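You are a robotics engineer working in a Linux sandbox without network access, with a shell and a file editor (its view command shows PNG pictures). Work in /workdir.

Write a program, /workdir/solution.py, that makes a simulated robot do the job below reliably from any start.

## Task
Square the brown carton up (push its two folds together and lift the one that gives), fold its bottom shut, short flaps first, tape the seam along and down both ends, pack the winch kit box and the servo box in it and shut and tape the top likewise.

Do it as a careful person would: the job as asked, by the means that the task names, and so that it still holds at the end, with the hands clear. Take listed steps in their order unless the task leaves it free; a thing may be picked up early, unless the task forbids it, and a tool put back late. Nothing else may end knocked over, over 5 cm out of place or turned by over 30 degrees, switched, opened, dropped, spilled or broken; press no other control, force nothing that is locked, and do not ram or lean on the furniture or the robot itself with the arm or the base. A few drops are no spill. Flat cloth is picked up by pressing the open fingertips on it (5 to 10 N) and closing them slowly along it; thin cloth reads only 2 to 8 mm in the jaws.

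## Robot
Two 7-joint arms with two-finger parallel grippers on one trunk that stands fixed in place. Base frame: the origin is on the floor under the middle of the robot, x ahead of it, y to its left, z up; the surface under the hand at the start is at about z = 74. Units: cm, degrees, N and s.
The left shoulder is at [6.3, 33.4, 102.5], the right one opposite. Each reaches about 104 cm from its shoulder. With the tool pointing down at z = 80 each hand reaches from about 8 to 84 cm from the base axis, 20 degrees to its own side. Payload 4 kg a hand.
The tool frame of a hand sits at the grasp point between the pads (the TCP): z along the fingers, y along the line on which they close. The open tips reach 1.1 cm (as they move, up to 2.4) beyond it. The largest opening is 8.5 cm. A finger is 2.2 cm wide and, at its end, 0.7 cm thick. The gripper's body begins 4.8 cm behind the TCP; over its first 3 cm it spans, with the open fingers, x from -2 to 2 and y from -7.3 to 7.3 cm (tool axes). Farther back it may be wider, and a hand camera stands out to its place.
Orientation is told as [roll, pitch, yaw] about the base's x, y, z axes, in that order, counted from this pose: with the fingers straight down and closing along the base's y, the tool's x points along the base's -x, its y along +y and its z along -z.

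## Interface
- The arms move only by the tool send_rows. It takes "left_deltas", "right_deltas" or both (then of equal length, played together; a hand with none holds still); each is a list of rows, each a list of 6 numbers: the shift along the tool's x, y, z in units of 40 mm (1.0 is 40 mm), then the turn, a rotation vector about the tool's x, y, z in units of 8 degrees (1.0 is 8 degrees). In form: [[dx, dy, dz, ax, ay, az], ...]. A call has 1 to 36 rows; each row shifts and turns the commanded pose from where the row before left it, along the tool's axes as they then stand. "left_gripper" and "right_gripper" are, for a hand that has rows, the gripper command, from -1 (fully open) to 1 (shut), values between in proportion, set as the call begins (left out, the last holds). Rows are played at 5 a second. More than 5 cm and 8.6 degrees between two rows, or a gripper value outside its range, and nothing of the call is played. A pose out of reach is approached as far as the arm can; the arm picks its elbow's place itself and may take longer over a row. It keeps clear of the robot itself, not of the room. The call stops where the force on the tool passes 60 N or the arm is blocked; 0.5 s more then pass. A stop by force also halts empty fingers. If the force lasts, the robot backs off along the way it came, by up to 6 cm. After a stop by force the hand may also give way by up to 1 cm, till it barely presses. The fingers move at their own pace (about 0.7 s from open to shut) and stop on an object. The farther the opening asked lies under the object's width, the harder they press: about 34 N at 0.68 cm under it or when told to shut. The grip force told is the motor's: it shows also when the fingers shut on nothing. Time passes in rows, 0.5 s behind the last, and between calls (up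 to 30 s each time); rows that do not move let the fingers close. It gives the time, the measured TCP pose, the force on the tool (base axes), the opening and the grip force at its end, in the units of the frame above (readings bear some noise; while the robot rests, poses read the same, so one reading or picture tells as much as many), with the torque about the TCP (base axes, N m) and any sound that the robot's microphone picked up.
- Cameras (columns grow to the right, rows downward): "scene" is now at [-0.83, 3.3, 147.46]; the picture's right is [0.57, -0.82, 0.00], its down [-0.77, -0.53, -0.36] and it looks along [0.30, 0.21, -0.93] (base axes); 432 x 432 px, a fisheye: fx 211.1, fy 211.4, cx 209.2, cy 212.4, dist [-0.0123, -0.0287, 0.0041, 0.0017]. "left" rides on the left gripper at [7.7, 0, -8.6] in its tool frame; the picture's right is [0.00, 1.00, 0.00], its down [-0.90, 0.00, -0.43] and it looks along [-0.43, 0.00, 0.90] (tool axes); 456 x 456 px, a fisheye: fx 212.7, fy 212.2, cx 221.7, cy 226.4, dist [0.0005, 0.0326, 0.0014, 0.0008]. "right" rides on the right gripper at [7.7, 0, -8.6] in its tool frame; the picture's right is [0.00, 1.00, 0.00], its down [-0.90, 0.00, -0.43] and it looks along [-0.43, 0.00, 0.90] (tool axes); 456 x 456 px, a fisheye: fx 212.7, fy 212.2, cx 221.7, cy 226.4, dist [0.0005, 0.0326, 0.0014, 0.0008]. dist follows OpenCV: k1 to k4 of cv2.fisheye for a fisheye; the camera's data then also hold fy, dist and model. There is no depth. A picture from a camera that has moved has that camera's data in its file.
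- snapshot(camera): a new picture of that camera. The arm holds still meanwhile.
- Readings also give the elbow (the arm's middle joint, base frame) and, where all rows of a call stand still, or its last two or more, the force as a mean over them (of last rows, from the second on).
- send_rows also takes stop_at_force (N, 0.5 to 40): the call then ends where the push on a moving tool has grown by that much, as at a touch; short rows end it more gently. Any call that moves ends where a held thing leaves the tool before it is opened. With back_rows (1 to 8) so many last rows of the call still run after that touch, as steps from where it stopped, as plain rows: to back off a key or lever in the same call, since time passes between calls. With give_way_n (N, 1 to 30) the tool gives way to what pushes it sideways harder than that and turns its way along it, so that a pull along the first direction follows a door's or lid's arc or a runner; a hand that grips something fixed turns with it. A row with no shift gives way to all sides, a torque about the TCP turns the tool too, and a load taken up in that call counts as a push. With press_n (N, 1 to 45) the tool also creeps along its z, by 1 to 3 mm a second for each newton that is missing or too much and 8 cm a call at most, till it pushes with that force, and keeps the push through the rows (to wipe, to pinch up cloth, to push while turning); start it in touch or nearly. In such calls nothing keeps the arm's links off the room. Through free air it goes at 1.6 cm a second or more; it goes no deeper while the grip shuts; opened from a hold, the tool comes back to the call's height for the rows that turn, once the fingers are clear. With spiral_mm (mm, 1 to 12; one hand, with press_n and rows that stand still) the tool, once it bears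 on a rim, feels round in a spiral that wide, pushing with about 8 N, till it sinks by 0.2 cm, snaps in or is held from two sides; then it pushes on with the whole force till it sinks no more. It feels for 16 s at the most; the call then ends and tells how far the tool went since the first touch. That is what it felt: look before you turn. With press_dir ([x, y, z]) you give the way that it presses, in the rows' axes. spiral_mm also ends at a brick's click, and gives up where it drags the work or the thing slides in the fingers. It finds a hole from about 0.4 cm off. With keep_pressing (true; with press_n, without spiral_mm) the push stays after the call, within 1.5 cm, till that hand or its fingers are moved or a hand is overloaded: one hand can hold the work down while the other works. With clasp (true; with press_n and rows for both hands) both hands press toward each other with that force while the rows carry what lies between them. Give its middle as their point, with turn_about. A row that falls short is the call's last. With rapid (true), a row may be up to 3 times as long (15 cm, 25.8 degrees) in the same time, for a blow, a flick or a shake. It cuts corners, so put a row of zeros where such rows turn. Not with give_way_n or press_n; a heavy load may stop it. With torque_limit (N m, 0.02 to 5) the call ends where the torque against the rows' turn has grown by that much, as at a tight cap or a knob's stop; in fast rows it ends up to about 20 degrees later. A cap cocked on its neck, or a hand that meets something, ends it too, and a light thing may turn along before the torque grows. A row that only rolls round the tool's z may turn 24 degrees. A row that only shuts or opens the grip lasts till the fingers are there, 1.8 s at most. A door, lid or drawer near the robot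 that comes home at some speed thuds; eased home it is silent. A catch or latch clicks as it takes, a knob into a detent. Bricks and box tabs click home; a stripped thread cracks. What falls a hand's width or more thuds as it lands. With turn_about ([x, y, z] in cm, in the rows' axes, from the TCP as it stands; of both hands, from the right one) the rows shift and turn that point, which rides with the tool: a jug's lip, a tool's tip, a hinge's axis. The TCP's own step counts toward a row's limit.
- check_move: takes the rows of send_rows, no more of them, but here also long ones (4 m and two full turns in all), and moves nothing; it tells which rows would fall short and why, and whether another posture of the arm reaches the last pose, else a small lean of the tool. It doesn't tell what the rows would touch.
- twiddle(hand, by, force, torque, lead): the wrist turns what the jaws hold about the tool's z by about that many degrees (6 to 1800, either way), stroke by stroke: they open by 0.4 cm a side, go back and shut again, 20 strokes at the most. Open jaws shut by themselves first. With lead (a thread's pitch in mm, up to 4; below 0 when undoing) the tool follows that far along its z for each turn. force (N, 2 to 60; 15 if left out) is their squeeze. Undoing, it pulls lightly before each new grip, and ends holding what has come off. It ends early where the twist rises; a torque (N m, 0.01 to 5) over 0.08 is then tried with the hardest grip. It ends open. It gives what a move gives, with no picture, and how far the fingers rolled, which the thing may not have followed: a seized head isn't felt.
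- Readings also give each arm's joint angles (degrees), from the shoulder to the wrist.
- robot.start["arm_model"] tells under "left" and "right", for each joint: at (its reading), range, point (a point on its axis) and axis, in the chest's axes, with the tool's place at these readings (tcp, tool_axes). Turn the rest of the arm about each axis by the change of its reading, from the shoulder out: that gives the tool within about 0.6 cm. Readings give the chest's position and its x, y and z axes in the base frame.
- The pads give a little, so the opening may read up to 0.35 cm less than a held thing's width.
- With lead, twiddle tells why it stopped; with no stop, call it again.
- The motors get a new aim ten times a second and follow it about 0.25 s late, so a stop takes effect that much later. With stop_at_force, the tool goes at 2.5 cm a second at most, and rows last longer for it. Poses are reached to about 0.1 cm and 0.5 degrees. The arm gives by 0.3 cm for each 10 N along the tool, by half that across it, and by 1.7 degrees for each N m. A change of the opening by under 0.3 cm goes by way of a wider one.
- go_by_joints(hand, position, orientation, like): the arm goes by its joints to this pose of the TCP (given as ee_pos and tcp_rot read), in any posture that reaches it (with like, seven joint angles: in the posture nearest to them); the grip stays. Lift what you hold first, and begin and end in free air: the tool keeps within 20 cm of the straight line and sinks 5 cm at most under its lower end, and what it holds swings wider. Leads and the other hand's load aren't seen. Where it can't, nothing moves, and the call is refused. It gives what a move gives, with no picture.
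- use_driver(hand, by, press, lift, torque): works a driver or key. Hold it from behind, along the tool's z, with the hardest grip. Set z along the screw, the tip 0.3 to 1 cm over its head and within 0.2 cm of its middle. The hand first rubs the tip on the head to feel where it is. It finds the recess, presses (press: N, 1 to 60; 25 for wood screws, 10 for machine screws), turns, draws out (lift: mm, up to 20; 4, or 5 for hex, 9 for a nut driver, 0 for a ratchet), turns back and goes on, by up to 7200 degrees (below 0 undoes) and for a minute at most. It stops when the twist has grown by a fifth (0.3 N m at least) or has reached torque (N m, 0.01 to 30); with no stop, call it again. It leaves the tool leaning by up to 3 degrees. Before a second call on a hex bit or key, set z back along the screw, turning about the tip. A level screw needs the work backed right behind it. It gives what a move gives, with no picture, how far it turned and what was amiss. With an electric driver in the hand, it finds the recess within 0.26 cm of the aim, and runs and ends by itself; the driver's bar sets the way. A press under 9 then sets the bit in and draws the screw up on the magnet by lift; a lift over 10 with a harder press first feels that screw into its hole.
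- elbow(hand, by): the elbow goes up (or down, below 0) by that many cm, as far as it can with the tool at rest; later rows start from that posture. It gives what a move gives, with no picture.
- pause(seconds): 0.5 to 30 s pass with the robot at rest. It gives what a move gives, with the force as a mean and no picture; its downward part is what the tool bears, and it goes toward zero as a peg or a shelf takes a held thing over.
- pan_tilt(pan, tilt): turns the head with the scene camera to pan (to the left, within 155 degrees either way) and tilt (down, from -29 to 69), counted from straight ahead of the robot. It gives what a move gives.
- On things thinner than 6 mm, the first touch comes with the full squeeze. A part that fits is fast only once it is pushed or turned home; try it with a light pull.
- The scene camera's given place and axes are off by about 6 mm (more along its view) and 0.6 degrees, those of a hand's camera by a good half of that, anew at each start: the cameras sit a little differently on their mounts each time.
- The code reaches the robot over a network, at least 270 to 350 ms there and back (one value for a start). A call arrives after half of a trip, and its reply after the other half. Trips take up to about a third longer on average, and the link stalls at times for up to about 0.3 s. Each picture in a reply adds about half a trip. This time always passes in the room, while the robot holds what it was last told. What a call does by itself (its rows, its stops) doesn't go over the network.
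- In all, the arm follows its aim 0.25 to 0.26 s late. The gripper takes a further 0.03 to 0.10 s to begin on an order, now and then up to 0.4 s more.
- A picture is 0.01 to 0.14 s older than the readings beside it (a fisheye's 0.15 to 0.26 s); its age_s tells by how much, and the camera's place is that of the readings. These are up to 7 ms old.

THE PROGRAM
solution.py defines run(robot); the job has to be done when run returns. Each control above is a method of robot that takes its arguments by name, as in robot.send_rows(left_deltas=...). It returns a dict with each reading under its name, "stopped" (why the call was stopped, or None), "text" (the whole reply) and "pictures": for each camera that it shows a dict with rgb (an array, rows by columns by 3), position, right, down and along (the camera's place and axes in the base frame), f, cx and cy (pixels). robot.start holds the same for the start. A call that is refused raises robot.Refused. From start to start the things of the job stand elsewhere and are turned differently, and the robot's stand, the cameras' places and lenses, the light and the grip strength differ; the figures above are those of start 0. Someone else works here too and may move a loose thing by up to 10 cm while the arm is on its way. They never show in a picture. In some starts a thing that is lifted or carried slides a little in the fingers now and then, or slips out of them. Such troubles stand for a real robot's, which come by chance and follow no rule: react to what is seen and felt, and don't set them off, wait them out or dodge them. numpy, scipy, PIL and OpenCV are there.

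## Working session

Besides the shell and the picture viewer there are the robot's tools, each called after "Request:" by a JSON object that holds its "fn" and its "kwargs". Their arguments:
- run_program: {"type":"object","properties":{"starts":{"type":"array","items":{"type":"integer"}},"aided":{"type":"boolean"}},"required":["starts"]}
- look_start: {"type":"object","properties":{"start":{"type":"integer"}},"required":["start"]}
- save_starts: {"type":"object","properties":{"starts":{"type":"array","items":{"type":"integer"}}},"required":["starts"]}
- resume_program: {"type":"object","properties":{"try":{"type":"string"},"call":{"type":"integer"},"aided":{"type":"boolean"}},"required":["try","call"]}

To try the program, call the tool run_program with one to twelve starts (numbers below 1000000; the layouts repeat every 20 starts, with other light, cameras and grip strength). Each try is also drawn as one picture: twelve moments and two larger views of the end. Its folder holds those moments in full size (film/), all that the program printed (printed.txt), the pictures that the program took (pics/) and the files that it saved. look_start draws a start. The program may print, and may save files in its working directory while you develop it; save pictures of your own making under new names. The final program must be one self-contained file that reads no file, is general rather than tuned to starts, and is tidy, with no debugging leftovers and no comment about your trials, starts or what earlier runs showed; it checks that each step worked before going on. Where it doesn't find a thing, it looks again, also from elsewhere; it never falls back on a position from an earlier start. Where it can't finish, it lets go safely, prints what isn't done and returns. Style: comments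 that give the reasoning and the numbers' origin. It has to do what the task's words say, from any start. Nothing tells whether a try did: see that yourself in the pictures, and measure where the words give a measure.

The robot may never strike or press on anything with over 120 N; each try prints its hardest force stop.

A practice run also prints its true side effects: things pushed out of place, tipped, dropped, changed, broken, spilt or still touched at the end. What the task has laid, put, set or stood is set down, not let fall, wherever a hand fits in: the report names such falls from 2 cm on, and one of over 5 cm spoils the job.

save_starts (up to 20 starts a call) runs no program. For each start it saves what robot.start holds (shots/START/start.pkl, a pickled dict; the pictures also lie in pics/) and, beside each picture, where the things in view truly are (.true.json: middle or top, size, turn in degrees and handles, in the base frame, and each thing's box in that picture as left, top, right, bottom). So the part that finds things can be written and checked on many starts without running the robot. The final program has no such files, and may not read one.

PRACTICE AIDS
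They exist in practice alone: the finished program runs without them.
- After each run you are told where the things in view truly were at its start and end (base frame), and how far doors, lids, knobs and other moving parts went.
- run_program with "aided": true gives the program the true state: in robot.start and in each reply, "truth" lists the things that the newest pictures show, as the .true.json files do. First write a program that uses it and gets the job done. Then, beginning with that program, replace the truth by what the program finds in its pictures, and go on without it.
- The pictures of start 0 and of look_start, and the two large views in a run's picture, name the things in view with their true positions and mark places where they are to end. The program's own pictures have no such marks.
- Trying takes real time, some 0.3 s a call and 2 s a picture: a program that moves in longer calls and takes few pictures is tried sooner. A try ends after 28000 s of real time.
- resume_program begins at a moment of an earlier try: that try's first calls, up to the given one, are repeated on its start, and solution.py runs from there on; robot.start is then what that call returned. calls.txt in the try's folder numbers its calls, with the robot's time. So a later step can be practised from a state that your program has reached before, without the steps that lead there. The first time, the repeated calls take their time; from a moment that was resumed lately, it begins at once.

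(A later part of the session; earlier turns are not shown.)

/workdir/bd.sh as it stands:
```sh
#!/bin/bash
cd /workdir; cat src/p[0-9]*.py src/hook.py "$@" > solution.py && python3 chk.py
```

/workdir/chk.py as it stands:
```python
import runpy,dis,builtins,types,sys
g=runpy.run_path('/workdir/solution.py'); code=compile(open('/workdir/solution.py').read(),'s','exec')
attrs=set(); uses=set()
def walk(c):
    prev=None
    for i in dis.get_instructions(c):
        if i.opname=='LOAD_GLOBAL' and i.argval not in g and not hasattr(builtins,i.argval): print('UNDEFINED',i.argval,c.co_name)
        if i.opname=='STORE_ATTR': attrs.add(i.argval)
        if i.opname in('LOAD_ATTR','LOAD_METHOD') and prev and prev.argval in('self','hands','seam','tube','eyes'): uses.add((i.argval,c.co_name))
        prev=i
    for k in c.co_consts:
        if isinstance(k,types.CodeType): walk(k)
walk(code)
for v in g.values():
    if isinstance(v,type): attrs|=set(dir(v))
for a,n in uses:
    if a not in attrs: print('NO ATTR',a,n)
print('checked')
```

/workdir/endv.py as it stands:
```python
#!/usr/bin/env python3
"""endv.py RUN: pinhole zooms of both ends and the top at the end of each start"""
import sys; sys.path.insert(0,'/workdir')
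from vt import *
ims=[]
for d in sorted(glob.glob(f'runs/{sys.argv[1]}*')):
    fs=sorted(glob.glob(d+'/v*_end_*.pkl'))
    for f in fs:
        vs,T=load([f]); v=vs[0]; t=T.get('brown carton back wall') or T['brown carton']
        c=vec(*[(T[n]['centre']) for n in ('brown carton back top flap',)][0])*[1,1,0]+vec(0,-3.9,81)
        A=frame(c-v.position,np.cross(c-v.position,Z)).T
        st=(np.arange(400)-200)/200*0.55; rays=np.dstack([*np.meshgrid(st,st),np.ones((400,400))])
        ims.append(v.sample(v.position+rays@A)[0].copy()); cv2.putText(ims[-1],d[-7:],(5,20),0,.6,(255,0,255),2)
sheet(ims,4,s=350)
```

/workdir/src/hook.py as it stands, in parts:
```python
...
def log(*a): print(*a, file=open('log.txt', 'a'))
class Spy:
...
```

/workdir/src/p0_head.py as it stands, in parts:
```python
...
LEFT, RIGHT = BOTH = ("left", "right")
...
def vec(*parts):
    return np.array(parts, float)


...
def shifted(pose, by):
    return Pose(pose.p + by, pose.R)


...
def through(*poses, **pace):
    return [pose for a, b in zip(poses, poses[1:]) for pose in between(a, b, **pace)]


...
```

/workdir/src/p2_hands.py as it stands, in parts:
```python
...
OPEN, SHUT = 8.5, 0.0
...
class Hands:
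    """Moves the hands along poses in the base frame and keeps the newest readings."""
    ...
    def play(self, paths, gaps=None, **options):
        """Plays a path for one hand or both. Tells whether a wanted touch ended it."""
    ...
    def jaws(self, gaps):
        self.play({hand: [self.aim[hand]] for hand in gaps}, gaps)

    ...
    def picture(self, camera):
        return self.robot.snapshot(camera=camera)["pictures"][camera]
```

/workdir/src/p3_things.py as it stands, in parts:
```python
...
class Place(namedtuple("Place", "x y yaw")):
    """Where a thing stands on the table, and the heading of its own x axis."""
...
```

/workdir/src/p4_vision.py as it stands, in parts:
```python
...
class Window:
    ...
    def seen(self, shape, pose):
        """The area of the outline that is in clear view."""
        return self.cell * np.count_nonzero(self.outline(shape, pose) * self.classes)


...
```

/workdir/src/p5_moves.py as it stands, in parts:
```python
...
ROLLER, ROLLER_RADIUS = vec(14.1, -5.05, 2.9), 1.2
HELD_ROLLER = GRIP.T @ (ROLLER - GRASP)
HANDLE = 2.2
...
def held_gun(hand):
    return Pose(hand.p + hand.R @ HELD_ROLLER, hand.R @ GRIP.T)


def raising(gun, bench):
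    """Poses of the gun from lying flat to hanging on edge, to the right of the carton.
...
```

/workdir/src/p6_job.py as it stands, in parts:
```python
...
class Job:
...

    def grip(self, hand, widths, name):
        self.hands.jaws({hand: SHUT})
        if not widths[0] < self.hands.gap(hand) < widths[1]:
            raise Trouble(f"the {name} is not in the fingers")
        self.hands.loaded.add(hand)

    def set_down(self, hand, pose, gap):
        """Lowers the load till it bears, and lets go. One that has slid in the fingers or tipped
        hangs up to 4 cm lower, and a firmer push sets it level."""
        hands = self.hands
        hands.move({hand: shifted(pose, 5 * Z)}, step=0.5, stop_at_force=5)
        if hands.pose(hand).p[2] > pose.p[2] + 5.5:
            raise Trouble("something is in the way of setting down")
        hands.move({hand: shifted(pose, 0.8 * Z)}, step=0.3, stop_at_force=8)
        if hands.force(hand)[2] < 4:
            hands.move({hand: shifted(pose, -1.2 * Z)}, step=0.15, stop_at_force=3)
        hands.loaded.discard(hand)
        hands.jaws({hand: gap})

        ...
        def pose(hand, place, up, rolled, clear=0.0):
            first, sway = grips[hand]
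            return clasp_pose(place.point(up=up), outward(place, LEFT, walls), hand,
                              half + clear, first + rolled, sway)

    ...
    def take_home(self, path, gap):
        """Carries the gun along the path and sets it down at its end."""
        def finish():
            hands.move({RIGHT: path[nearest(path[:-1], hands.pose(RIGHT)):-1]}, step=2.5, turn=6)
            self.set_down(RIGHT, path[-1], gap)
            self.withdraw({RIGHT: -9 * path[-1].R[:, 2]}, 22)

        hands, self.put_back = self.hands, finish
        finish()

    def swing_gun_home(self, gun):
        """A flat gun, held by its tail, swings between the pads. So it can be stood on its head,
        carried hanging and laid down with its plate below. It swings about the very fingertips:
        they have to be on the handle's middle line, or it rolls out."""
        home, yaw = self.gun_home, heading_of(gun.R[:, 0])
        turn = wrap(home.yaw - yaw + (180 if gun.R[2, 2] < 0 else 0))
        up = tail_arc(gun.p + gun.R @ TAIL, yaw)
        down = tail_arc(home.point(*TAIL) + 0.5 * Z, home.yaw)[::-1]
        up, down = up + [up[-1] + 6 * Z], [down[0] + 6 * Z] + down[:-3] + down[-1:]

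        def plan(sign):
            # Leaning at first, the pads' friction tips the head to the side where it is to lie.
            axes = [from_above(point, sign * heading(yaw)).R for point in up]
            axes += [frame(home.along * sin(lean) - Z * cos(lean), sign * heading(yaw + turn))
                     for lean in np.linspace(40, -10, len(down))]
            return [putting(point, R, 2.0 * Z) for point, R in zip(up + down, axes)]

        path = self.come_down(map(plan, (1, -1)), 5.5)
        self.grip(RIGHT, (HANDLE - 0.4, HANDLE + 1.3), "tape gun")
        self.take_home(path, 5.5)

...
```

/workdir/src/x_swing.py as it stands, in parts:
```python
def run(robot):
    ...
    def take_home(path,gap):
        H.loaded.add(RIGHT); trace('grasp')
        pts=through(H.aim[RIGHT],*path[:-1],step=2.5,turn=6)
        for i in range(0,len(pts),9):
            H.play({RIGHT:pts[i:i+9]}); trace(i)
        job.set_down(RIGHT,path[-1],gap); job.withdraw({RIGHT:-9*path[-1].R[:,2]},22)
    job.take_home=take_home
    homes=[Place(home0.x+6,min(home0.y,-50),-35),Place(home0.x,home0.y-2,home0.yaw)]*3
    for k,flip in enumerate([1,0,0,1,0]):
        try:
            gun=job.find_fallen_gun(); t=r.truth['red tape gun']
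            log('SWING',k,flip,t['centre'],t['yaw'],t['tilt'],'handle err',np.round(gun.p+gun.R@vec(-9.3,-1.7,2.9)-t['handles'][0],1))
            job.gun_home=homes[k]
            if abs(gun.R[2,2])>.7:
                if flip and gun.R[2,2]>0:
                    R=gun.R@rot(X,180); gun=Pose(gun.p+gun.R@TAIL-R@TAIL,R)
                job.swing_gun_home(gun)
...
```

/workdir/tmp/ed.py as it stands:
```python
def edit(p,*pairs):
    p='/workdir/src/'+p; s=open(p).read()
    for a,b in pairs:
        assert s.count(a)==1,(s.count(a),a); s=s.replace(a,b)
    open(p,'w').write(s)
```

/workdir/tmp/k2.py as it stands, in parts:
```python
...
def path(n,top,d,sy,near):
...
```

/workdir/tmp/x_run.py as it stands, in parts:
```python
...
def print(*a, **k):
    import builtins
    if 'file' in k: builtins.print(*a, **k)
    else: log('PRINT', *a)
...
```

```bash
cd /workdir && python3 - <<'EOF'
import sys; sys.path.insert(0,'tmp')
from ed import edit
edit('p6_job.py',
("""        self.grip(RIGHT, (HANDLE - 0.4, HANDLE + 1.3), "tape gun")
""","""        # Some 12 N carry its 4.4 N, and leave it hanging within 20 degrees of plumb.
        self.grip(RIGHT, (HANDLE - 0.2, HANDLE + 1.3), "tape gun", HANDLE - 0.36)
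"""),
("""    def grip(self, hand, widths, name):
        self.hands.jaws({hand: SHUT})
""","""    def grip(self, hand, widths, name, gap=SHUT):
        self.hands.jaws({hand: gap})
"""),
("def set_down(self, hand, pose, gap):","def set_down(self, hand, pose, gap, leeway=5.5):"),
("pose.p[2] + 5.5:","pose.p[2] + leeway:"),
("""        \"\"\"Carries the gun along the path and sets it down at its end.\"\"\"
""","""        \"\"\"Carries the gun along the path and lets go wherever it comes to bear at the end.\"\"\"
"""),
("self.set_down(RIGHT, path[-1], gap)","self.set_down(RIGHT, path[-1], gap, math.inf)"))
EOF
sed -i 's/job.set_down(RIGHT,path\[-1\],gap)/job.set_down(RIGHT,path[-1],gap,99)/; s/\[1,0,0,1,0\]/[1,0,1,0]/' src/x_swing.py; ./bd.sh src/x_swing.py
cat > tmp/sw.sh <<'EOF'
for d in /workdir/runs/$1*; do echo "## ${d##*/}"; grep -v "look" $d/log.txt | sed -e 's/  */ /g' -e 's/ T \[[^]]*\]//' -e 's/u in tool \[[^]]*\]//' -e 's/ F \[[^]]*\]//' -e 's/ P \[[^]]*\]//' -e 's/ gap [0-9.]*//' -e 's/ slope /s/' -e 's/ tilt /t/'| awk '/^ grasp/{printf "%s |",$0; next} /^ [0-9]/{sub(/ grip.*/,""); if($1==36||$1==72) printf "%s |",$0; else printf " %s",$NF; next} {printf "\n%s\n",$0}' | sed 's/tail in tool//g' | grep -v '^$'; done
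EOF
```

```text
checked
```

Request:
{"fn": "run_program", "kwargs": {"starts": [70,49,54,12], "aided": true}}

```text
start 70: the program ran to its end; ended at 470 s after 171 calls; force stops 0; side effects: club tee1 was pushed out of place; picture: runs/076_start70/film.png
truly, at the start (base frame, cm): brown carton middle [35.5, -1.2, 74.2], turned -66.0 degrees; winch kit box middle [38.3, 20.2, 76.2], turned -20.0 degrees; brown carton inside top [31.4, -3.0, 81.8], turned -66.0 degrees; servo box middle [42.9, 33.4, 75.8], turned -145.0 degrees; carton leaflet middle [68.3, -6.6, 87.3], turned -76.0 degrees; brown carton back top flap middle [49.6, -11.4, 75.1], turned to 0.0 degrees (shut 90.0, open 0.0); brown carton back wall middle [41.5, -14.9, 75.1], turned to 178.0 degrees (shut 90.0, open 0.0); brown carton back bottom flap middle [33.3, -18.5, 75.1], turned to 0.0 degrees (shut 90.0, open 0.0); brown carton front top flap middle [43.6, 2.4, 74.2], turned to 0.0 degrees (shut 90.0, open 0.0); brown carton left top flap middle [41.9, 5.4, 74.8], turned to 0.0 degrees (shut 90.0, open 0.0); brown carton left wall middle [34.1, 2.1, 74.8], turned to 2.0 degrees (shut 90.0, open 0.0); teal club t-shirt middle [70.1, 33.2, 77.8]; brown carton front bottom flap middle [27.3, -4.7, 74.2], turned to 0.0 degrees (shut 90.0, open 0.0); red tape gun middle [43.5, -43.2, 76.9], turned -4.0 degrees; brown carton left bottom flap middle [26.3, -1.3, 74.8], turned to 0.0 degrees (shut 90.0, open 0.0)
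truly, at the end (base frame, cm): winch kit box middle [38.3, 20.2, 76.2], turned -20.0 degrees; brown carton inside top [31.4, -3.0, 81.8], turned -66.0 degrees; servo box middle [42.9, 33.4, 75.8], turned -145.0 degrees; red tape gun middle [44.6, -45.1, 76.9], turned -4.0 degrees; brown carton left top flap middle [41.9, 5.4, 74.8], turned to 0.0 degrees (shut 90.0, open 0.0); brown carton left wall middle [34.1, 2.1, 74.8], turned to 2.0 degrees (shut 90.0, open 0.0); brown carton front top flap middle [43.6, 2.4, 74.2], turned to 0.0 degrees (shut 90.0, open 0.0); folded club t-shirt middle [39.0, -76.3, 77.1], turned -89.0 degrees; teal club t-shirt middle [70.1, 33.2, 77.8]; folded club t-shirt middle [39.9, -75.8, 75.0], turned -91.0 degrees; brown carton back bottom flap middle [33.3, -18.5, 75.1], turned to 0.0 degrees (shut 90.0, open 0.0); brown carton left bottom flap middle [26.3, -1.3, 74.8], turned to 0.0 degrees (shut 90.0, open 0.0)
truly, parts that move: brown carton back top flap turns from 90 (shut) to 0 (open) degrees: 0 at the start, 0 to 0 on the way, 0 at the end; brown carton back wall turns from 90 (shut) to 0 (open) degrees: 178 at the start, 178 to 178 on the way, 178 at the end; brown carton back bottom flap turns from 90 (shut) to 0 (open) degrees: 0 at the start, 0 to 0 on the way, 0 at the end; brown carton front top flap turns from 90 (shut) to 0 (open) degrees: 0 at the start, 0 to 0 on the way, 0 at the end; brown carton left top flap turns from 90 (shut) to 0 (open) degrees: 0 at the start, 0 to 0 on the way, 0 at the end; brown carton left wall turns from 90 (shut) to 0 (open) degrees: 2 at the start, 2 to 2 on the way, 2 at the end; brown carton front bottom flap turns from 90 (shut) to 0 (open) degrees: 0 at the start, 0 to 0 on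 the way, 0 at the end; brown carton left bottom flap turns from 90 (shut) to 0 (open) degrees: 0 at the start, 0 to 0 on the way, 0 at the end

start 49: the program ran to its end; ended at 436 s after 162 calls; force stops 0; side effects: none; picture: runs/076_start49/film.png
truly, at the start (base frame, cm): brown carton middle [49.3, -5.7, 74.2], turned -89.0 degrees; winch kit box middle [34.0, 11.0, 76.2], turned -11.0 degrees; brown carton inside top [44.9, -5.7, 81.8], turned -89.0 degrees; servo box middle [42.3, 20.8, 75.8], turned 145.0 degrees; brown carton back wall middle [49.5, -20.7, 75.1], turned to 178.0 degrees (shut 90.0, open 0.0); brown carton back top flap middle [58.4, -20.5, 75.1], turned to 0.0 degrees (shut 90.0, open 0.0); brown carton back bottom flap middle [40.6, -20.8, 75.1], turned to 0.0 degrees (shut 90.0, open 0.0); brown carton front top flap middle [58.2, -5.6, 74.2], turned to 0.0 degrees (shut 90.0, open 0.0); brown carton left wall middle [49.3, -2.2, 74.8], turned to 2.0 degrees (shut 90.0, open 0.0); brown carton front bottom flap middle [40.4, -5.8, 74.2], turned to 0.0 degrees (shut 90.0, open 0.0); carton leaflet middle [78.7, -16.4, 87.3], turned -85.0 degrees; brown carton left top flap middle [57.8, -2.1, 74.8], turned to 0.0 degrees (shut 90.0, open 0.0); brown carton left bottom flap middle [40.8, -2.3, 74.8], turned to 0.0 degrees (shut 90.0, open 0.0); red tape gun middle [44.6, -47.5, 76.9], turned 24.0 degrees; teal club t-shirt middle [75.1, 28.1, 77.8]
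truly, at the end (base frame, cm): brown carton middle [49.3, -5.7, 74.2], turned -89.0 degrees; winch kit box middle [34.0, 11.0, 76.2], turned -11.0 degrees; brown carton inside top [44.9, -5.7, 81.8], turned -89.0 degrees; servo box middle [42.3, 20.8, 75.8], turned 145.0 degrees; red tape gun middle [44.7, -49.4, 76.9], turned 24.0 degrees; brown carton right wall middle [49.5, -24.2, 74.4], turned to 2.0 degrees (shut 90.0, open 0.0); brown carton back bottom flap middle [40.6, -20.8, 75.1], turned to 0.0 degrees (shut 90.0, open 0.0); brown carton left bottom flap middle [40.8, -2.3, 74.8], turned to 0.0 degrees (shut 90.0, open 0.0); brown carton back wall middle [49.5, -20.7, 75.1], turned to 178.0 degrees (shut 90.0, open 0.0); brown carton left wall middle [49.3, -2.2, 74.8], turned to 2.0 degrees (shut 90.0, open 0.0); folded club t-shirt middle [44.0, -81.3, 77.1], turned -89.0 degrees; teal club t-shirt middle [75.1, 28.1, 77.8]; brown carton front bottom flap middle [40.4, -5.8, 74.2], turned to 0.0 degrees (shut 90.0, open 0.0)
truly, parts that move: brown carton back wall turns from 90 (shut) to 0 (open) degrees: 178 at the start, 178 to 178 on the way, 178 at the end; brown carton back top flap turns from 90 (shut) to 0 (open) degrees: 0 at the start, 0 to 0 on the way, 0 at the end; brown carton back bottom flap turns from 90 (shut) to 0 (open) degrees: 0 at the start, 0 to 0 on the way, 0 at the end; brown carton front top flap turns from 90 (shut) to 0 (open) degrees: 0 at the start, 0 to 0 on the way, 0 at the end; brown carton left wall turns from 90 (shut) to 0 (open) degrees: 2 at the start, 2 to 2 on the way, 2 at the end; brown carton front bottom flap turns from 90 (shut) to 0 (open) degrees: 0 at the start, 0 to 0 on the way, 0 at the end; brown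 carton left top flap turns from 90 (shut) to 0 (open) degrees: 0 at the start, 0 to 0 on the way, 0 at the end; brown carton left bottom flap turns from 90 (shut) to 0 (open) degrees: 0 at the start, 0 to 0 on the way, 0 at the end

start 54: the program ran to its end; ended at 438 s after 163 calls; force stops 0; side effects: none; picture: runs/076_start54/film.png
truly, at the start (base frame, cm): brown carton middle [43.9, -7.2, 74.2], turned -89.0 degrees; winch kit box middle [36.8, 18.1, 76.2], turned 114.0 degrees; brown carton inside top [39.4, -7.2, 81.8], turned -89.0 degrees; servo box middle [49.4, 14.4, 75.8], turned -34.0 degrees; brown carton back top flap middle [53.0, -22.0, 75.1], turned to 0.0 degrees (shut 90.0, open 0.0); carton leaflet middle [70.9, -12.9, 87.3], turned -84.0 degrees; brown carton back wall middle [44.1, -22.2, 75.1], turned to 178.0 degrees (shut 90.0, open 0.0); brown carton front top flap middle [52.8, -7.0, 74.2], turned to 0.0 degrees (shut 90.0, open 0.0); brown carton left top flap middle [52.3, -3.5, 74.8], turned to 0.0 degrees (shut 90.0, open 0.0); brown carton left wall middle [43.8, -3.7, 74.8], turned to 2.0 degrees (shut 90.0, open 0.0); brown carton back bottom flap middle [35.2, -22.3, 75.1], turned to 0.0 degrees (shut 90.0, open 0.0); brown carton front bottom flap middle [35.0, -7.3, 74.2], turned to 0.0 degrees (shut 90.0, open 0.0); brown carton left bottom flap middle [35.4, -3.8, 74.8], turned to 0.0 degrees (shut 90.0, open 0.0); red tape gun middle [46.9, -45.5, 76.9], turned 10.0 degrees; teal club t-shirt middle [75.1, 28.1, 77.8]
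truly, at the end (base frame, cm): brown carton middle [43.9, -7.2, 74.2], turned -89.0 degrees; winch kit box middle [36.8, 18.1, 76.2], turned 114.0 degrees; brown carton inside top [39.4, -7.2, 81.8], turned -89.0 degrees; servo box middle [49.4, 14.4, 75.8], turned -34.0 degrees; red tape gun middle [47.2, -47.4, 76.9], turned 11.0 degrees; brown carton back wall middle [44.1, -22.2, 75.1], turned to 178.0 degrees (shut 90.0, open 0.0); brown carton back bottom flap middle [35.2, -22.3, 75.1], turned to 0.0 degrees (shut 90.0, open 0.0); brown carton back top flap middle [53.0, -22.0, 75.1], turned to 0.0 degrees (shut 90.0, open 0.0); brown carton left wall middle [43.8, -3.7, 74.8], turned to 2.0 degrees (shut 90.0, open 0.0); brown carton left bottom flap middle [35.4, -3.8, 74.8], turned to 0.0 degrees (shut 90.0, open 0.0); brown carton left top flap middle [52.3, -3.5, 74.8], turned to 0.0 degrees (shut 90.0, open 0.0)
truly, parts that move: brown carton back top flap turns from 90 (shut) to 0 (open) degrees: 0 at the start, 0 to 0 on the way, 0 at the end; brown carton back wall turns from 90 (shut) to 0 (open) degrees: 178 at the start, 178 to 178 on the way, 178 at the end; brown carton front top flap turns from 90 (shut) to 0 (open) degrees: 0 at the start, 0 to 0 on the way, 0 at the end; brown carton left top flap turns from 90 (shut) to 0 (open) degrees: 0 at the start, 0 to 0 on the way, 0 at the end; brown carton left wall turns from 90 (shut) to 0 (open) degrees: 2 at the start, 2 to 2 on the way, 2 at the end; brown carton back bottom flap turns from 90 (shut) to 0 (open) degrees: 0 at the start, 0 to 0 on the way, 0 at the end; brown carton front bottom flap turns from 90 (shut) to 0 (open) degrees: 0 at the start, 0 to 0 on the way, 0 at the end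; brown carton left bottom flap turns from 90 (shut) to 0 (open) degrees: 0 at the start, 0 to 0 on the way, 0 at the end

start 12: the program ran to its end; ended at 451 s after 165 calls; force stops 0; side effects: none; picture: runs/076_start12/film.png
truly, at the start (base frame, cm): brown carton middle [45.1, -6.7, 74.2], turned -95.0 degrees; winch kit box middle [37.9, 28.0, 76.2], turned 30.0 degrees; brown carton inside top [40.6, -6.3, 81.8], turned -95.0 degrees; servo box middle [63.9, 11.1, 75.8], turned 85.0 degrees; brown carton back top flap middle [52.7, -22.4, 75.1], turned to 0.0 degrees (shut 90.0, open 0.0); brown carton back wall middle [43.8, -21.6, 75.1], turned to 178.0 degrees (shut 90.0, open 0.0); brown carton front top flap middle [53.9, -7.4, 74.2], turned to 0.0 degrees (shut 90.0, open 0.0); brown carton left top flap middle [53.8, -3.9, 74.8], turned to 0.0 degrees (shut 90.0, open 0.0); brown carton back bottom flap middle [35.0, -20.9, 75.1], turned to 0.0 degrees (shut 90.0, open 0.0); brown carton left wall middle [45.4, -3.2, 74.8], turned to 2.0 degrees (shut 90.0, open 0.0); brown carton front bottom flap middle [36.2, -6.0, 74.2], turned to 0.0 degrees (shut 90.0, open 0.0); brown carton left bottom flap middle [36.9, -2.5, 74.8], turned to 0.0 degrees (shut 90.0, open 0.0); carton leaflet middle [82.1, -16.5, 87.3], turned -84.0 degrees; red tape gun middle [48.0, -48.9, 76.9], turned 14.0 degrees; teal club t-shirt middle [80.1, 28.1, 77.8]
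truly, at the end (base frame, cm): brown carton middle [45.1, -6.7, 74.2], turned -95.0 degrees; winch kit box middle [37.9, 28.0, 76.2], turned 30.0 degrees; brown carton inside top [40.6, -6.3, 81.8], turned -95.0 degrees; servo box middle [63.9, 11.1, 75.8], turned 85.0 degrees; red tape gun middle [48.3, -50.9, 76.9], turned 15.0 degrees; brown carton right wall middle [43.5, -25.2, 74.4], turned to 2.0 degrees (shut 90.0, open 0.0); brown carton back wall middle [43.8, -21.6, 75.1], turned to 178.0 degrees (shut 90.0, open 0.0); brown carton back bottom flap middle [35.0, -20.9, 75.1], turned to 0.0 degrees (shut 90.0, open 0.0); brown carton back top flap middle [52.7, -22.4, 75.1], turned to 0.0 degrees (shut 90.0, open 0.0); brown carton left bottom flap middle [36.9, -2.5, 74.8], turned to 0.0 degrees (shut 90.0, open 0.0); brown carton left wall middle [45.4, -3.2, 74.8], turned to 2.0 degrees (shut 90.0, open 0.0)
truly, parts that move: brown carton back top flap turns from 90 (shut) to 0 (open) degrees: 0 at the start, 0 to 0 on the way, 0 at the end; brown carton back wall turns from 90 (shut) to 0 (open) degrees: 178 at the start, 178 to 178 on the way, 178 at the end; brown carton front top flap turns from 90 (shut) to 0 (open) degrees: 0 at the start, 0 to 0 on the way, 0 at the end; brown carton left top flap turns from 90 (shut) to 0 (open) degrees: 0 at the start, 0 to 0 on the way, 0 at the end; brown carton back bottom flap turns from 90 (shut) to 0 (open) degrees: 0 at the start, 0 to 0 on the way, 0 at the end; brown carton left wall turns from 90 (shut) to 0 (open) degrees: 2 at the start, 2 to 2 on the way, 2 at the end; brown carton front bottom flap turns from 90 (shut) to 0 (open) degrees: 0 at the start, 0 to 0 on the way, 0 at the end; brown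 carton left bottom flap turns from 90 (shut) to 0 (open) degrees: 0 at the start, 0 to 0 on the way, 0 at the end
```

```bash
cd /workdir; bash tmp/sw.sh 076
```

```text
## 076_start12
SWING 0 1 [48.0, -48.9, 76.9] 14.0 0 handle err [ 0.3 0. -0.4]
 grasp  [-0.5 0.6 1.6] s0t0 grip 13.9 | s29t29 s57t58 s75t75 s84t85 36  [0.2 0.6 1.8] s72t107 | s71t107 s80t96 s45t134 72  [0.2 0.7 0.9] s23t157 |
SWING 1 0 [51.3, -52.1, 76.7] -35.0 176 handle err [ 0. -0.1 0.2]
 grasp  [-0.3 -0.5 2.5] s-4t176 grip 15.3 | s25t154 s52t127 s74t105 s85t92 36  [-0.7 -0.6 2.1] s76t78 | s73t77 s76t78 s46t46 72  [-0.8 -0.6 0.4] s22t23 |
SWING 2 1 [48.4, -50.8, 76.9] 15.0 0 handle err [ 0.2 0. -0.2]
 grasp  [-0.3 0.6 1.8] s0t0 grip 16.2 | s28t29 s56t57 s72t73 s81t82 36  [0. 0.7 1.8] s73t106 | s70t107 s74t105 s40t139 72  [-0.2 0.8 1. ] s22t158 |
SWING 3 0 [52.0, -52.4, 76.7] -35.0 176 handle err [ 0.2 -0.2 -0.1]
 grasp  [-0.3 -0.6 2.1] s-4t176 grip 15.0 | s25t154 s52t128 s74t104 s85t93 36  [-0.3 -0.7 1.9] s67t68 | s71t73 s76t79 s44t45 72  [-0.4 -0.6 0.6] s22t22 |
END [48.3, -50.9, 76.9] 15.0 0
## 076_start49
SWING 0 1 [44.6, -47.5, 76.9] 24.0 0 handle err [ 0.1 0.1 -0.2]
 grasp  [0. 0.7 1.7] s0t0 grip 13.6 | s28t28 s55t56 s70t72 s85t85 36  [0.2 0.6 2.2] s74t106 | s72t104 s63t115 s35t144 72  [-0.5 0.6 1.6] s20t159 |
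SWING 1 0 [48.6, -52.8, 76.7] -34.0 176 handle err [0. 0. 0.2]
 grasp  [-0.3 0.7 2.5] s-4t176 grip 15.1 | s25t155 s50t129 s71t107 s85t94 36  [1.2 0.7 2.4] s82t83 | s77t82 s75t76 s42t43 72  [ 3. 0.8 -1. ] s26t26 |
SWING 2 1 [47.2, -49.6, 76.9] 23.0 0 handle err [-0. 0.1 -0.1]
 grasp  [-0.1 0.7 2. ] s0t0 grip 12.6 | s27t27 s54t55 s69t70 s83t84 36  [-0. 0.7 2. ] s74t106 | s72t105 s68t110 s40t140 72  [-0.3 0.7 1.2] s22t158 |
SWING 3 0 [48.3, -52.8, 76.7] -35.0 176 handle err [ 0.1 -0.1 0.4]
 grasp  [0.2 0.6 2.5] s-4t176 grip 14.7 | s25t154 s52t127 s75t103 s87t91 36  [0.5 0.6 2.1] s75t76 | s74t78 s69t71 s40t41 72  [0.7 0.7 0.7] s21t21 |
END [44.7, -49.4, 76.9] 24.0 0
## 076_start54
SWING 0 1 [46.9, -45.5, 76.9] 10.0 0 handle err [ 0.3 -0.2 -0.1]
 grasp  [-0.2 0.7 1.9] s0t0 grip 15.1 | s28t28 s55t57 s69t71 s78t78 36  [0.1 0.7 1.9] s78t101 | s64t114 s62t117 s38t142 72  [-0.3 0.7 2. ] s18t162 |
SWING 1 0 [51.5, -52.8, 76.7] -35.0 176 handle err [ 0.4 -0.4 0.1]
 grasp  [-0.6 -0.6 2.3] s-4t176 grip 18.6 | s25t155 s52t127 s73t106 s81t98 36  [-0.4 -0.6 1.5] s71t74 | s75t76 s80t87 s74t82 72  [-1.3 -0.7 -2.1] s40t46 |
SWING 2 1 [44.5, -59.3, 76.9] -28.0 0 handle err [ 0.4 -0.3 -0.4]
 grasp  [-1. 0.7 1.7] s0t0 grip 15.4 | s29t30 s59t60 s65t66 s75t75 36  [0.2 0.6 1.2] s74t96 | s63t116 s72t105 s78t100 72  [0.6 0.5 0.3] s37t143 | s24t156
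SWING 3 0 [49.8, -51.6, 76.7] -35.0 176 handle err [ 0.4 -0.2 -0.3]
 grasp  [0.5 0.6 1.8] s-4t176 grip 18.1 | s25t154 s51t128 s65t114 s78t101 36  [-0.4 0.6 1.7] s73t77 | s67t68 s76t79 s46t47 72  [0. 0.6 1.5] s20t21 |
END [47.2, -47.4, 76.9] 11.0 0
## 076_start70
SWING 0 1 [43.5, -43.2, 76.9] -4.0 0 handle err [ 0.2 -0.1 -0.1]
 grasp  [-0.5 0.6 2.1] s0t0 grip 10.1 | s27t28 s56t58 s70t73 s81t81 36  [-0.5 0.8 1.7] s79t100 | s80t99 s70t108 s47t132 72  [-0.4 0.7 2. ] s21t159 | s18t162
SWING 1 0 [47.9, -52.8, 76.7] -35.0 176 handle err [ 0.2 -0. 0.1]
 grasp  [0.1 0.6 2.3] s-4t176 grip 9.4 | s26t154 s52t127 s72t106 s85t94 36  [0.6 0.7 2.1] s69t72 | s80t80 s80t86 s55t56 72  [1. 0.7 0.8] s25t25 | s22t22
SWING 2 1 [44.1, -45.2, 76.9] -4.0 0 handle err [ 0.1 -0.2 -0.2]
 grasp  [-0.3 0.7 1.8] s0t0 grip 10.0 | s27t28 s56t58 s71t73 s83t83 36  [-0. 0.6 1.9] s76t102 | s76t104 s80t94 s55t124 72  [-0.5 0.6 0.6] s26t154 | s23t157
SWING 3 0 [47.5, -52.4, 76.7] -35.0 176 handle err [-0. -0. -0.1]
 grasp  [0.1 0.7 2. ] s-4t176 grip 9.9 | s26t154 s51t128 s69t110 s85t94 36  [0.2 0.6 2.1] s69t73 | s76t77 s75t79 s51t52 72  [1.1 0.6 1.5] s24t24 | s21t21
END [44.6, -45.1, 76.9] -4.0 0
```

```bash
cd /workdir; for s in 46 54 69 70; do echo "## $s"; awk '/SWAP/{f=1;n=0} f{n++; print} n>27{f=0}' runs/073_start$s/log.txt | sed -e 's/ q\[[^]]*\]//g' -e 's/!! stopped in row [0-9]* (right hand): the force.*/TOUCH/' -e 's/heard: //g' | grep -v " L\[" | awk '/SWAP/{print; c=0; next} {c++; if(c>=12 && c<=22) print}' | cut -c1-130; done | head -100; grep -h "stop_at_force=14 L" runs/073*/log.txt | grep -v " R\[" | cut -c1-120
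```

```text
## 46
  SWAP 0.02
  #179 400s send10 press_n=8 R[44.5,-14.5,112.4] F[0.7,-0.1,4.7] g2.2 !! rip, rip
  #180 403s send10 press_n=8 R[39.0,-15.2,112.4] F[1.5,0.5,3.9] g2.2 !! rip, rip
  #181 406s send10 press_n=8 R[33.5,-15.8,112.4] F[0.7,-0.5,3.8] g2.2 !! rip
  #182 407s send2  R[33.6,-15.7,113.0] F[0.2,0.0,-3.7] g2.2 
  #183 check every row is in reach
  #184 412s send17  R[15.8,-17.8,101.4] F[0.0,0.5,-3.8] g2.2 
  #185 413s send14 stop_at_force=2.5 R[16.1,-17.8,101.4] F[-1.1,0.7,-3.5] g2.2 !! rip | stopped in row 3 (right hand): the force o
  #186 417s send14 press_n=7 R[16.5,-17.6,101.6] F[-7.1,-1.4,-2.5] g2.2 
  #187 420s send8 press_n=7 R[16.6,-17.6,98.7] F[-7.1,-0.7,-1.2] g2.2 !! rip, rip
  #188 421s send3 press_n=7 R[16.5,-17.7,97.8] F[-7.0,1.0,-1.6] g2.2 
  #189 423s send7 press_n=5 R[21.0,-17.2,102.5] F[-2.1,-0.3,-3.1] g2.2 
  SWAP 0.01
  #515 1205s send10 press_n=8 R[45.0,-14.8,104.9] F[0.9,-0.4,5.6] g2.21 !! rip, rip
  #516 1208s send10 press_n=8 R[39.4,-15.5,104.9] F[1.1,0.6,4.6] g2.21 !! rip, rip
  #517 1211s send10 press_n=8 R[34.0,-16.0,104.9] F[1.0,-0.2,4.6] g2.21 !! rip
  #518 1212s send2  R[33.9,-16.0,105.5] F[-0.2,0.4,-4.2] g2.21 
  #519 check every row is in reach
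  #520 1217s send17  R[16.4,-17.8,93.7] F[-0.9,-0.8,-4.0] g2.21 
  #521 1219s send14 stop_at_force=2.5 R[17.1,-17.7,93.8] F[-1.7,0.0,-3.4] g2.21 !! rip | stopped in row 5 (right hand): the force 
  #522 1223s send14 press_n=7 R[17.3,-17.6,93.9] F[-6.8,-0.8,-3.5] g2.21 
  #523 1225s send8 press_n=7 R[17.2,-17.7,91.2] F[-8.8,-1.9,-1.6] g2.21 !! rip, rip
  #524 1226s send3 press_n=7 R[17.2,-17.6,90.3] F[-6.8,-1.3,-2.8] g2.21 
  #525 1229s send7 press_n=5 R[21.7,-17.2,94.9] F[-2.2,-1.4,-3.7] g2.21 !! snap, rip
## 54
  SWAP 0.05
  #159 370s send10 press_n=8 R[44.7,-15.0,112.6] F[1.8,-0.3,3.6] g2.19 !! rip, rip
  #160 373s send10 press_n=8 R[39.2,-15.5,112.6] F[0.4,-0.2,2.3] g2.19 !! rip
  #161 376s send10 press_n=8 R[33.7,-16.1,112.6] F[-0.1,-0.3,4.2] g2.19 !! rip, rip
  #162 377s send2  R[33.7,-16.2,113.1] F[-0.1,-0.6,-4.0] g2.19 
  #163 check every row is in reach
  #164 382s send17  R[15.9,-17.8,101.4] F[0.5,0.6,-4.1] g2.19 
  #165 383s send14 stop_at_force=2.5 R[16.4,-17.7,101.5] F[-0.7,-0.4,-4.0] g2.19 !! rip | stopped in row 4 (right hand): the force
  #166 387s send14 press_n=7 R[16.8,-17.6,101.6] F[-7.6,-1.4,-1.1] g2.19 
  #167 389s send8 press_n=7 R[16.9,-17.7,98.7] F[-6.7,-1.4,-1.6] g2.19 !! rip, rip
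  #168 391s send3 press_n=7 R[16.9,-17.7,97.9] F[-7.8,-1.2,-2.5] g2.19 
  #169 393s send7 press_n=5 R[21.4,-17.3,102.6] F[-1.6,-0.7,-4.2] g2.19 
  SWAP 0.04
  #356 824s send10 press_n=8 R[41.8,-14.7,105.0] F[1.2,0.2,3.2] g2.2 !! rip, rip
  #357 827s send10 press_n=8 R[36.2,-15.4,105.0] F[0.9,0.7,4.4] g2.2 !! rip, rip
  #358 830s send10 press_n=8 R[30.6,-16.0,105.0] F[0.6,-0.1,3.1] g2.2 !! rip
  #359 831s send2  R[30.6,-16.0,105.6] F[0.5,0.2,-3.9] g2.2 
  #360 check every row is in reach
  #361 836s send17  R[13.2,-17.8,93.9] F[-0.3,0.0,-3.7] g2.2 
  #362 837s send14 stop_at_force=2.5 R[13.6,-17.8,93.9] F[0.2,0.0,-3.5] g2.2 !! rip | stopped in row 4 (right hand): the force on 
  #363 841s send14 press_n=7 R[13.8,-17.7,94.1] F[-7.2,-0.7,-1.7] g2.2 
  #364 843s send8 press_n=7 R[13.8,-17.8,91.2] F[-6.7,-1.7,-1.5] g2.2 !! rip, rip
  #365 845s send3 press_n=7 R[13.7,-17.7,90.3] F[-7.4,-0.6,-1.6] g2.2 
  #366 847s send7 press_n=5 R[18.2,-17.3,95.1] F[-0.1,0.1,-5.1] g2.2 
## 69
  SWAP 0.03
  #158 368s send10 press_n=8 R[44.3,-14.6,112.3] F[0.7,-0.2,4.6] g2.23 !! rip, rip
  #159 371s send10 press_n=8 R[38.9,-15.3,112.3] F[-0.6,0.8,2.6] g2.23 !! rip
  #160 374s send10 press_n=8 R[33.2,-15.8,112.3] F[-1.1,-0.7,3.4] g2.23 !! rip, rip
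  #161 376s send2  R[33.3,-15.9,112.8] F[0.2,-0.3,-3.9] g2.23 
  #162 check every row is in reach
  #163 380s send17  R[15.8,-17.7,101.2] F[-1.2,-0.7,-4.2] g2.23 
  #164 382s send14 stop_at_force=2.5 R[16.2,-17.6,101.4] F[-0.5,0.2,-3.7] g2.23 !! rip | stopped in row 4 (right hand): the force 
  #165 385s send14 press_n=7 R[16.5,-17.6,101.5] F[-6.7,-1.8,0.2] g2.23 
  #166 388s send8 press_n=7 R[16.7,-17.5,98.6] F[-7.4,0.2,-3.0] g2.23 !! rip
  #167 389s send3 press_n=7 R[16.6,-17.5,97.8] F[-8.0,0.0,-0.2] g2.23 
  #168 392s send7 press_n=5 R[21.0,-17.2,102.6] F[0.2,-0.7,-4.0] g2.23 
  SWAP 0.02
  #353 810s send10 press_n=8 R[42.0,-14.6,104.7] F[0.4,0.5,4.1] g2.22 !! rip, rip
  #354 813s send10 press_n=8 R[36.6,-15.2,104.7] F[0.2,0.3,2.9] g2.22 !! rip, rip
  #355 816s send10 press_n=8 R[31.2,-15.8,104.7] F[0.6,1.1,3.8] g2.22 !! rip
  #356 817s send2  R[31.1,-15.9,105.3] F[0.4,-0.7,-4.2] g2.22 
  #357 check every row is in reach
  #358 822s send17  R[13.8,-17.9,93.5] F[-0.3,0.1,-4.6] g2.22 
  #359 824s send14 stop_at_force=2.5 R[14.0,-17.8,93.6] F[-1.0,0.3,-4.5] g2.22 !! rip | stopped in row 3 (right hand): the force o
  #360 827s send14 press_n=7 R[14.2,-17.8,93.8] F[-6.3,0.4,-1.8] g2.22 
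  #361 830s send8 press_n=7 R[14.3,-17.7,91.1] F[-6.6,-0.5,-1.4] g2.22 !! rip, rip
  #362 831s send3 press_n=7 R[14.3,-17.7,90.2] F[-7.2,-1.5,-1.3] g2.22 
  #363 833s send7 press_n=5 R[18.7,-17.3,94.8] F[-1.0,-1.5,-4.4] g2.22 
## 70
  SWAP 0.02
  #139 332s send10 press_n=8 R[40.7,-15.0,112.1] F[1.1,-0.3,4.0] g2.21 !! rip, rip
  #140 335s send10 press_n=8 R[35.2,-15.6,112.2] F[0.4,0.8,3.8] g2.21 !! rip
  #141 338s send10 press_n=8 R[29.6,-16.1,112.1] F[0.0,0.0,2.2] g2.21 !! rip, rip
  #142 339s send2  R[29.6,-16.0,112.8] F[0.1,0.0,-4.3] g2.21 
  #143 check every row is in reach
  #144 344s send17  R[12.2,-17.8,101.1] F[-0.1,0.1,-3.8] g2.21 
  #145 345s send14 stop_at_force=2.5 R[12.6,-17.8,101.2] F[-0.3,1.1,-4.4] g2.21 !! rip | stopped in row 3 (right hand): the force 
  #146 349s send14 press_n=7 R[13.0,-17.7,101.3] F[-7.5,-1.3,-1.7] g2.21 
  #147 352s send8 press_n=7 R[12.9,-17.6,98.5] F[-6.3,-0.9,-3.4] g2.21 !! rip, rip
  #148 353s send3 press_n=7 R[12.9,-17.6,97.7] F[-7.3,-0.1,-2.4] g2.21 
  #149 355s send7 press_n=5 R[17.6,-17.2,102.3] F[-2.5,-1.4,-3.2] g2.21 
  SWAP 0.01
  #332 768s send10 press_n=8 R[37.7,-14.7,105.0] F[0.4,0.3,3.2] g2.19 !! rip, rip
  #333 770s send10 press_n=8 R[32.2,-15.3,105.0] F[-0.4,0.6,4.1] g2.19 !! rip, rip
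  #334 774s send10 press_n=8 R[26.7,-15.9,104.9] F[1.3,0.4,3.8] g2.19 !! rip
  #335 775s send2  R[26.7,-16.0,105.6] F[-0.1,0.5,-3.3] g2.19 
  #336 check every row is in reach
  #337 781s send17  R[9.1,-17.6,93.7] F[-0.3,0.0,-4.6] g2.19 
  #338 783s send14 stop_at_force=2.5 R[9.8,-17.5,93.9] F[-0.7,0.1,-2.9] g2.19 !! rip | stopped in row 5 (right hand): the force on
  #339 787s send14 press_n=7 R[10.1,-17.5,94.0] F[-6.1,-1.0,-2.0] g2.23 
  #340 789s send8 press_n=7 R[10.1,-17.7,91.2] F[-5.9,-0.3,-2.0] g2.26 !! rip, rip
  #341 791s send3 press_n=7 R[10.1,-17.6,90.3] F[-6.1,-1.1,-1.9] g2.26 !! snap, rip
  #342 793s send7 press_n=5 R[14.9,-17.2,95.0] F[-3.3,-0.5,-4.3] g2.26 
  #160 356s send15 stop_at_force=14 L[38.9,-14.6,94.2] F[-0.3,0.3,11.6] g7.88 q[60,30,-2,90,16,44,-42] 
  #496 1160s send15 stop_at_force=14 L[39.4,-15.0,86.7] F[0.2,-0.5,10.7] g8.21 q[67,37,11,94,6,32,-35] 
  #140 324s send15 stop_at_force=14 L[39.7,-14.9,94.2] F[-0.1,-0.5,10.3] g8.04 q[59,31,-1,88,15,44,-39] 
  #337 779s send15 stop_at_force=14 L[36.0,-14.8,86.7] F[-0.2,-0.2,10.1] g7.97 q[73,35,15,98,4,31,-37] 
  #139 323s send15 stop_at_force=14 L[39.2,-14.7,94.2] F[-1.1,-0.2,8.7] g8.16 q[65,30,6,90,10,43,-36] 
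  #334 766s send15 stop_at_force=14 L[36.6,-14.7,86.7] F[0.4,-1.7,11.2] g8.18 q[73,35,15,98,4,31,-36] 
  #121 288s send16 stop_at_force=14 L[35.2,-15.1,94.2] F[0.9,-0.6,9.5] g8.24 q[57,29,-13,92,26,45,-54] 
  #314 724s send15 stop_at_force=14 L[32.3,-14.7,86.8] F[0.7,-1.2,10.1] g8.28 q[84,34,24,102,-3,30,-34] 
```

```bash
cd /workdir && ./endv.py 073 && python3 -c "
from PIL import Image; print(Image.open('tmp/a.png').size)"
```

```text
(1400, 700)
```

View /workdir/tmp/a.png

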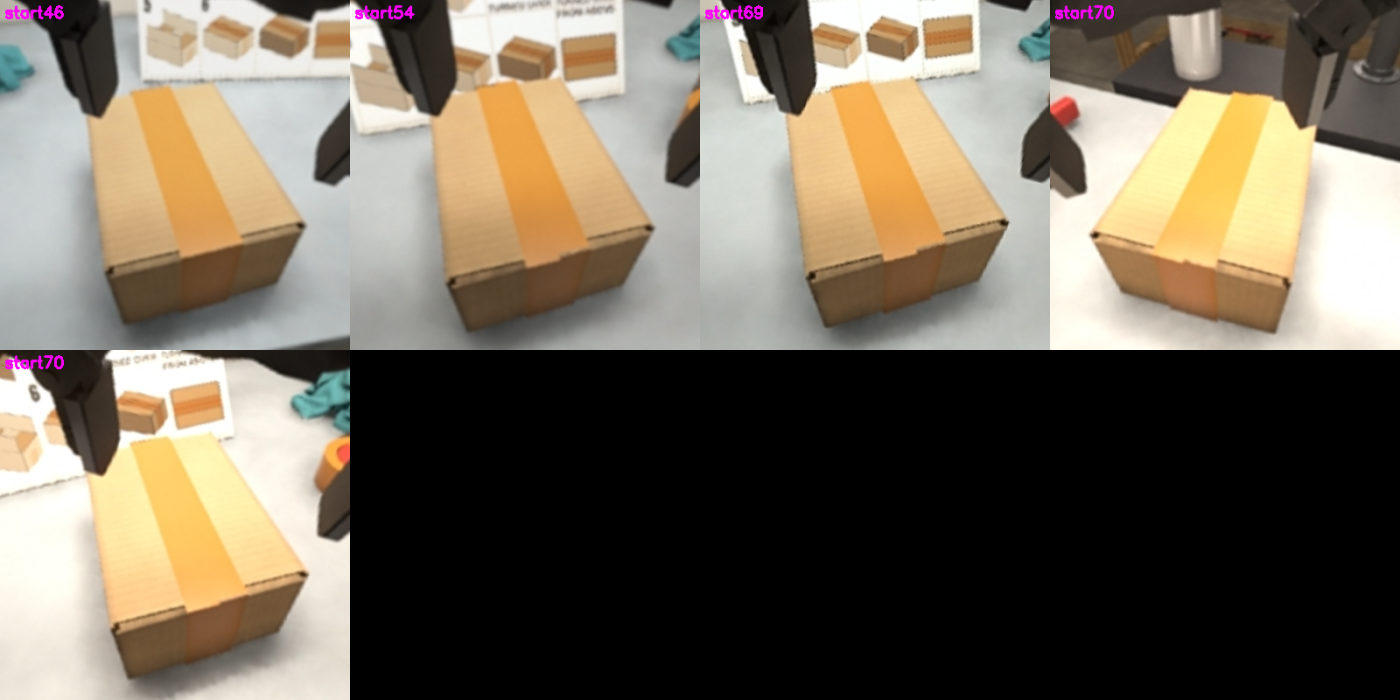

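```bash
cd /workdir && for f in runs/06[4-9]*/log.txt runs/07[0-3]*/log.txt; do grep -H -B3 "slipped out" $f | grep -v "^--" | sed -e 's/ q\[[^]]*\]//g' -e 's/runs.//; s/.log.txt//' | cut -c1-150 | awk '/slipped out/{print p2; print p1; print "";next}{p2=p1;p1=$0}'; done | grep -v '^$' | head -70; grep -h "side eff" runs/06[45]*/*.txt | head; ls runs/065*| head -20
```

```text
064_start26-  #530 1242s send20  R[49.0,-38.6,109.7] F[-0.4,0.0,-3.8] g2.18 
064_start26-  #531 1244s send9  R[47.9,-38.5,97.0] F[-1.2,-0.3,0.7] g0.0 !! heard: thud | stopped in row 7 (right hand): the held thing left the tool;
064_start4-  #214 512s send1  L[33.4,18.0,78.2] F[-0.3,0.0,1.0] g5.48 
064_start4-  #215 515s send13  L[34.7,17.2,87.7] F[-0.1,0.7,-0.2] g0.0 !! stopped in row 7 (left hand): the held thing left the tool; the commanded po
064_start4-  #249 572s send1  L[32.4,24.8,78.2] F[-0.1,0.6,0.6] g5.51 
064_start4-  #250 574s send15  L[34.1,22.6,88.0] F[0.3,1.0,0.5] g0.0 !! stopped in row 8 (left hand): the held thing left the tool; the commanded pose
064_start4-  #266 602s send1  L[31.7,25.0,78.2] F[-1.5,0.3,3.7] g5.52 
064_start4-  #267 604s send15  L[35.4,20.1,91.1] F[0.3,0.7,-0.5] g0.01 !! stopped in row 10 (left hand): the held thing left the tool; the commanded p
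065_start24-3 3.7 held 22.4 5.46 [ 0.6 -0.4 -2. ] [ 1.7  -0.02  0.31] 0 t 129.1
065_start24-  #65 look backW=178 | bro [39.5, -11.0, 74.2] y-90 t0 
065_start7-6 2.2 held 38.0 5.47 [-0.2 -0.8 -2.9] [1.2  0.04 1.98] 0 t 210.8
065_start7-  #104 look backW=178 | bro [46.2, -6.5, 74.2] y-103 t0 
068_start34-  #9 look backW=178 | bro [43.9, -7.2, 74.2] y-89 t0 
068_start34-  #12 look backW=178 | bro [43.9, -7.2, 74.2] y-89 t0 
069_start0-  #35 98s send36  R[58.4,-44.2,91.9] F[-0.4,0.4,-4.3] g5.76 
069_start0-  #36 100s send8  R[58.4,-37.4,90.0] F[-0.4,-1.3,-1.3] g0.0 !! stopped in row 8 (right hand): the held thing left the tool; the commanded p
070_start40-  #226 525s send1  L[48.5,27.8,77.5] F[1.3,-0.6,2.7] g4.9 
070_start40-  #227 529s send15  L[45.4,15.7,99.1] F[0.2,0.1,0.8] g0.01 !! heard: thud | stopped in row 15 (left hand): the held thing left the tool; t
072_start49-  #418 977s send1  R[41.1,-51.2,77.3] F[0.6,1.0,0.4] g2.17 
072_start49-  #420 985s send36  R[46.6,-38.0,84.9] F[0.2,-1.6,-1.1] g0.01 !! stopped in row 35 (right hand): the held thing left the tool; the command
072_start56-  #16 37s send1  L[43.5,2.4,78.1] F[-1.0,1.8,0.5] g5.52 
072_start56-  #17 40s send13  L[43.2,9.1,84.2] F[1.3,2.7,0.4] g0.02 !! stopped in row 9 (left hand): the held thing left the tool; the commanded pose 
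072_start56-  #34 65s send1  L[43.5,2.2,78.0] F[0.1,0.4,1.9] g5.53 
072_start56-  #35 68s send13  L[43.4,11.3,84.1] F[0.3,0.2,-0.2] g0.0 !! stopped in row 10 (left hand): the held thing left the tool; the commanded pos
073_start46-  #197 447s send20  R[48.8,-38.6,116.8] F[-0.1,-0.4,-3.3] g2.2 
073_start46-  #198 450s send12  R[47.8,-38.6,89.6] F[-0.3,0.3,0.3] g0.0 !! heard: thud
073_start46-  #244 604s send32  R[54.2,-54.9,100.8] F[0.5,0.0,-0.3] g1.75 !! stopped in row 18 (right hand): the held thing left the tool; the command
073_start46-  #245 606s send1  R[54.2,-54.9,100.8] F[-0.2,-0.7,-0.4] g0.0 
073_start46-  #266 657s send36  R[59.4,-70.3,102.3] F[0.3,-1.1,0.3] g1.84 !! stopped in row 27 (right hand): the held thing left the tool; the command
073_start46-  #267 658s send1  R[59.3,-70.3,102.2] F[0.2,-0.3,0.9] g0.0 
073_start46-  #288 713s send36  R[67.9,-68.6,108.7] F[0.5,0.3,0.1] g1.55 !! stopped in row 5 (right hand): the held thing left the tool; the commanded
073_start46-  #289 714s send1  R[67.8,-68.6,108.7] F[0.7,-0.4,-0.7] g0.0 
073_start46-  #365 892s send1  L[51.6,19.9,78.3] F[0.3,1.2,-0.9] g5.5 
073_start46-  #366 894s send13  L[50.1,18.7,88.2] F[0.3,-1.0,-0.3] g0.02 !! stopped in row 8 (left hand): the held thing left the tool; the commanded 
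runs/065_start24:
calls.txt
film
film.png
log.txt
pics
printed.txt
solution.py
v005__scene.pkl
v006__left.pkl
v007__right.pkl
v009__scene.pkl
v010__left.pkl
v015__left.pkl
v023__scene.pkl
v024__left.pkl
v029__left.pkl
v037__scene.pkl
v038__left.pkl
v043__left.pkl
```

```bash
cd /workdir && cat > src/x_drop.py <<'EOF'
PIECE = 2
def run(robot):
    r=Spy(robot); H=Hands(r); H.loaded.add(RIGHT)
    def trace(tag):
        H.picture(RIGHT); t=r.seen.get('red tape gun'); G=held_gun(H.pose(RIGHT))
        if not t: log(tag,'unseen'); return
        o=G.p-G.R@ROLLER
        log('T',tag,'centre',G.R.T@(np.array(t['centre'])-o)-vec(0,0,2.9),'handle',G.R.T@(np.array(t['handles'][0])-o)-vec(-9.3,-1.7,2.9),'tilt',t['tilt'],'T',H.reading['right_ft_torque'],'grip',H.reading['right_grip_force'])
    trace('start')
    flat,*rolled,hanging=raising(Place(47.25,-53.2,0.0),Place(45,-14,90))
    path=through(H.aim[RIGHT],*map(holding,[shifted(rolled[-1],8*Z),shifted(rolled[-1],4*Z)]),step=3,turn=6,pivot=HELD_ROLLER)
    try:
        for i in range(0,len(path),PIECE):
            H.play({RIGHT:path[i:i+PIECE]}); trace(i)
    except Trouble as e: log('TROUBLE',e); trace('after')
EOF
./bd.sh src/x_drop.py; sed -n 194,199p runs/073_start46/calls.txt
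```

```text
checked
194 432.8 s send_rows
195 436.1 s send_rows
196 441.7 s send_rows
197 446.6 s send_rows
198 449.8 s send_rows
199 450.9 s send_rows
```

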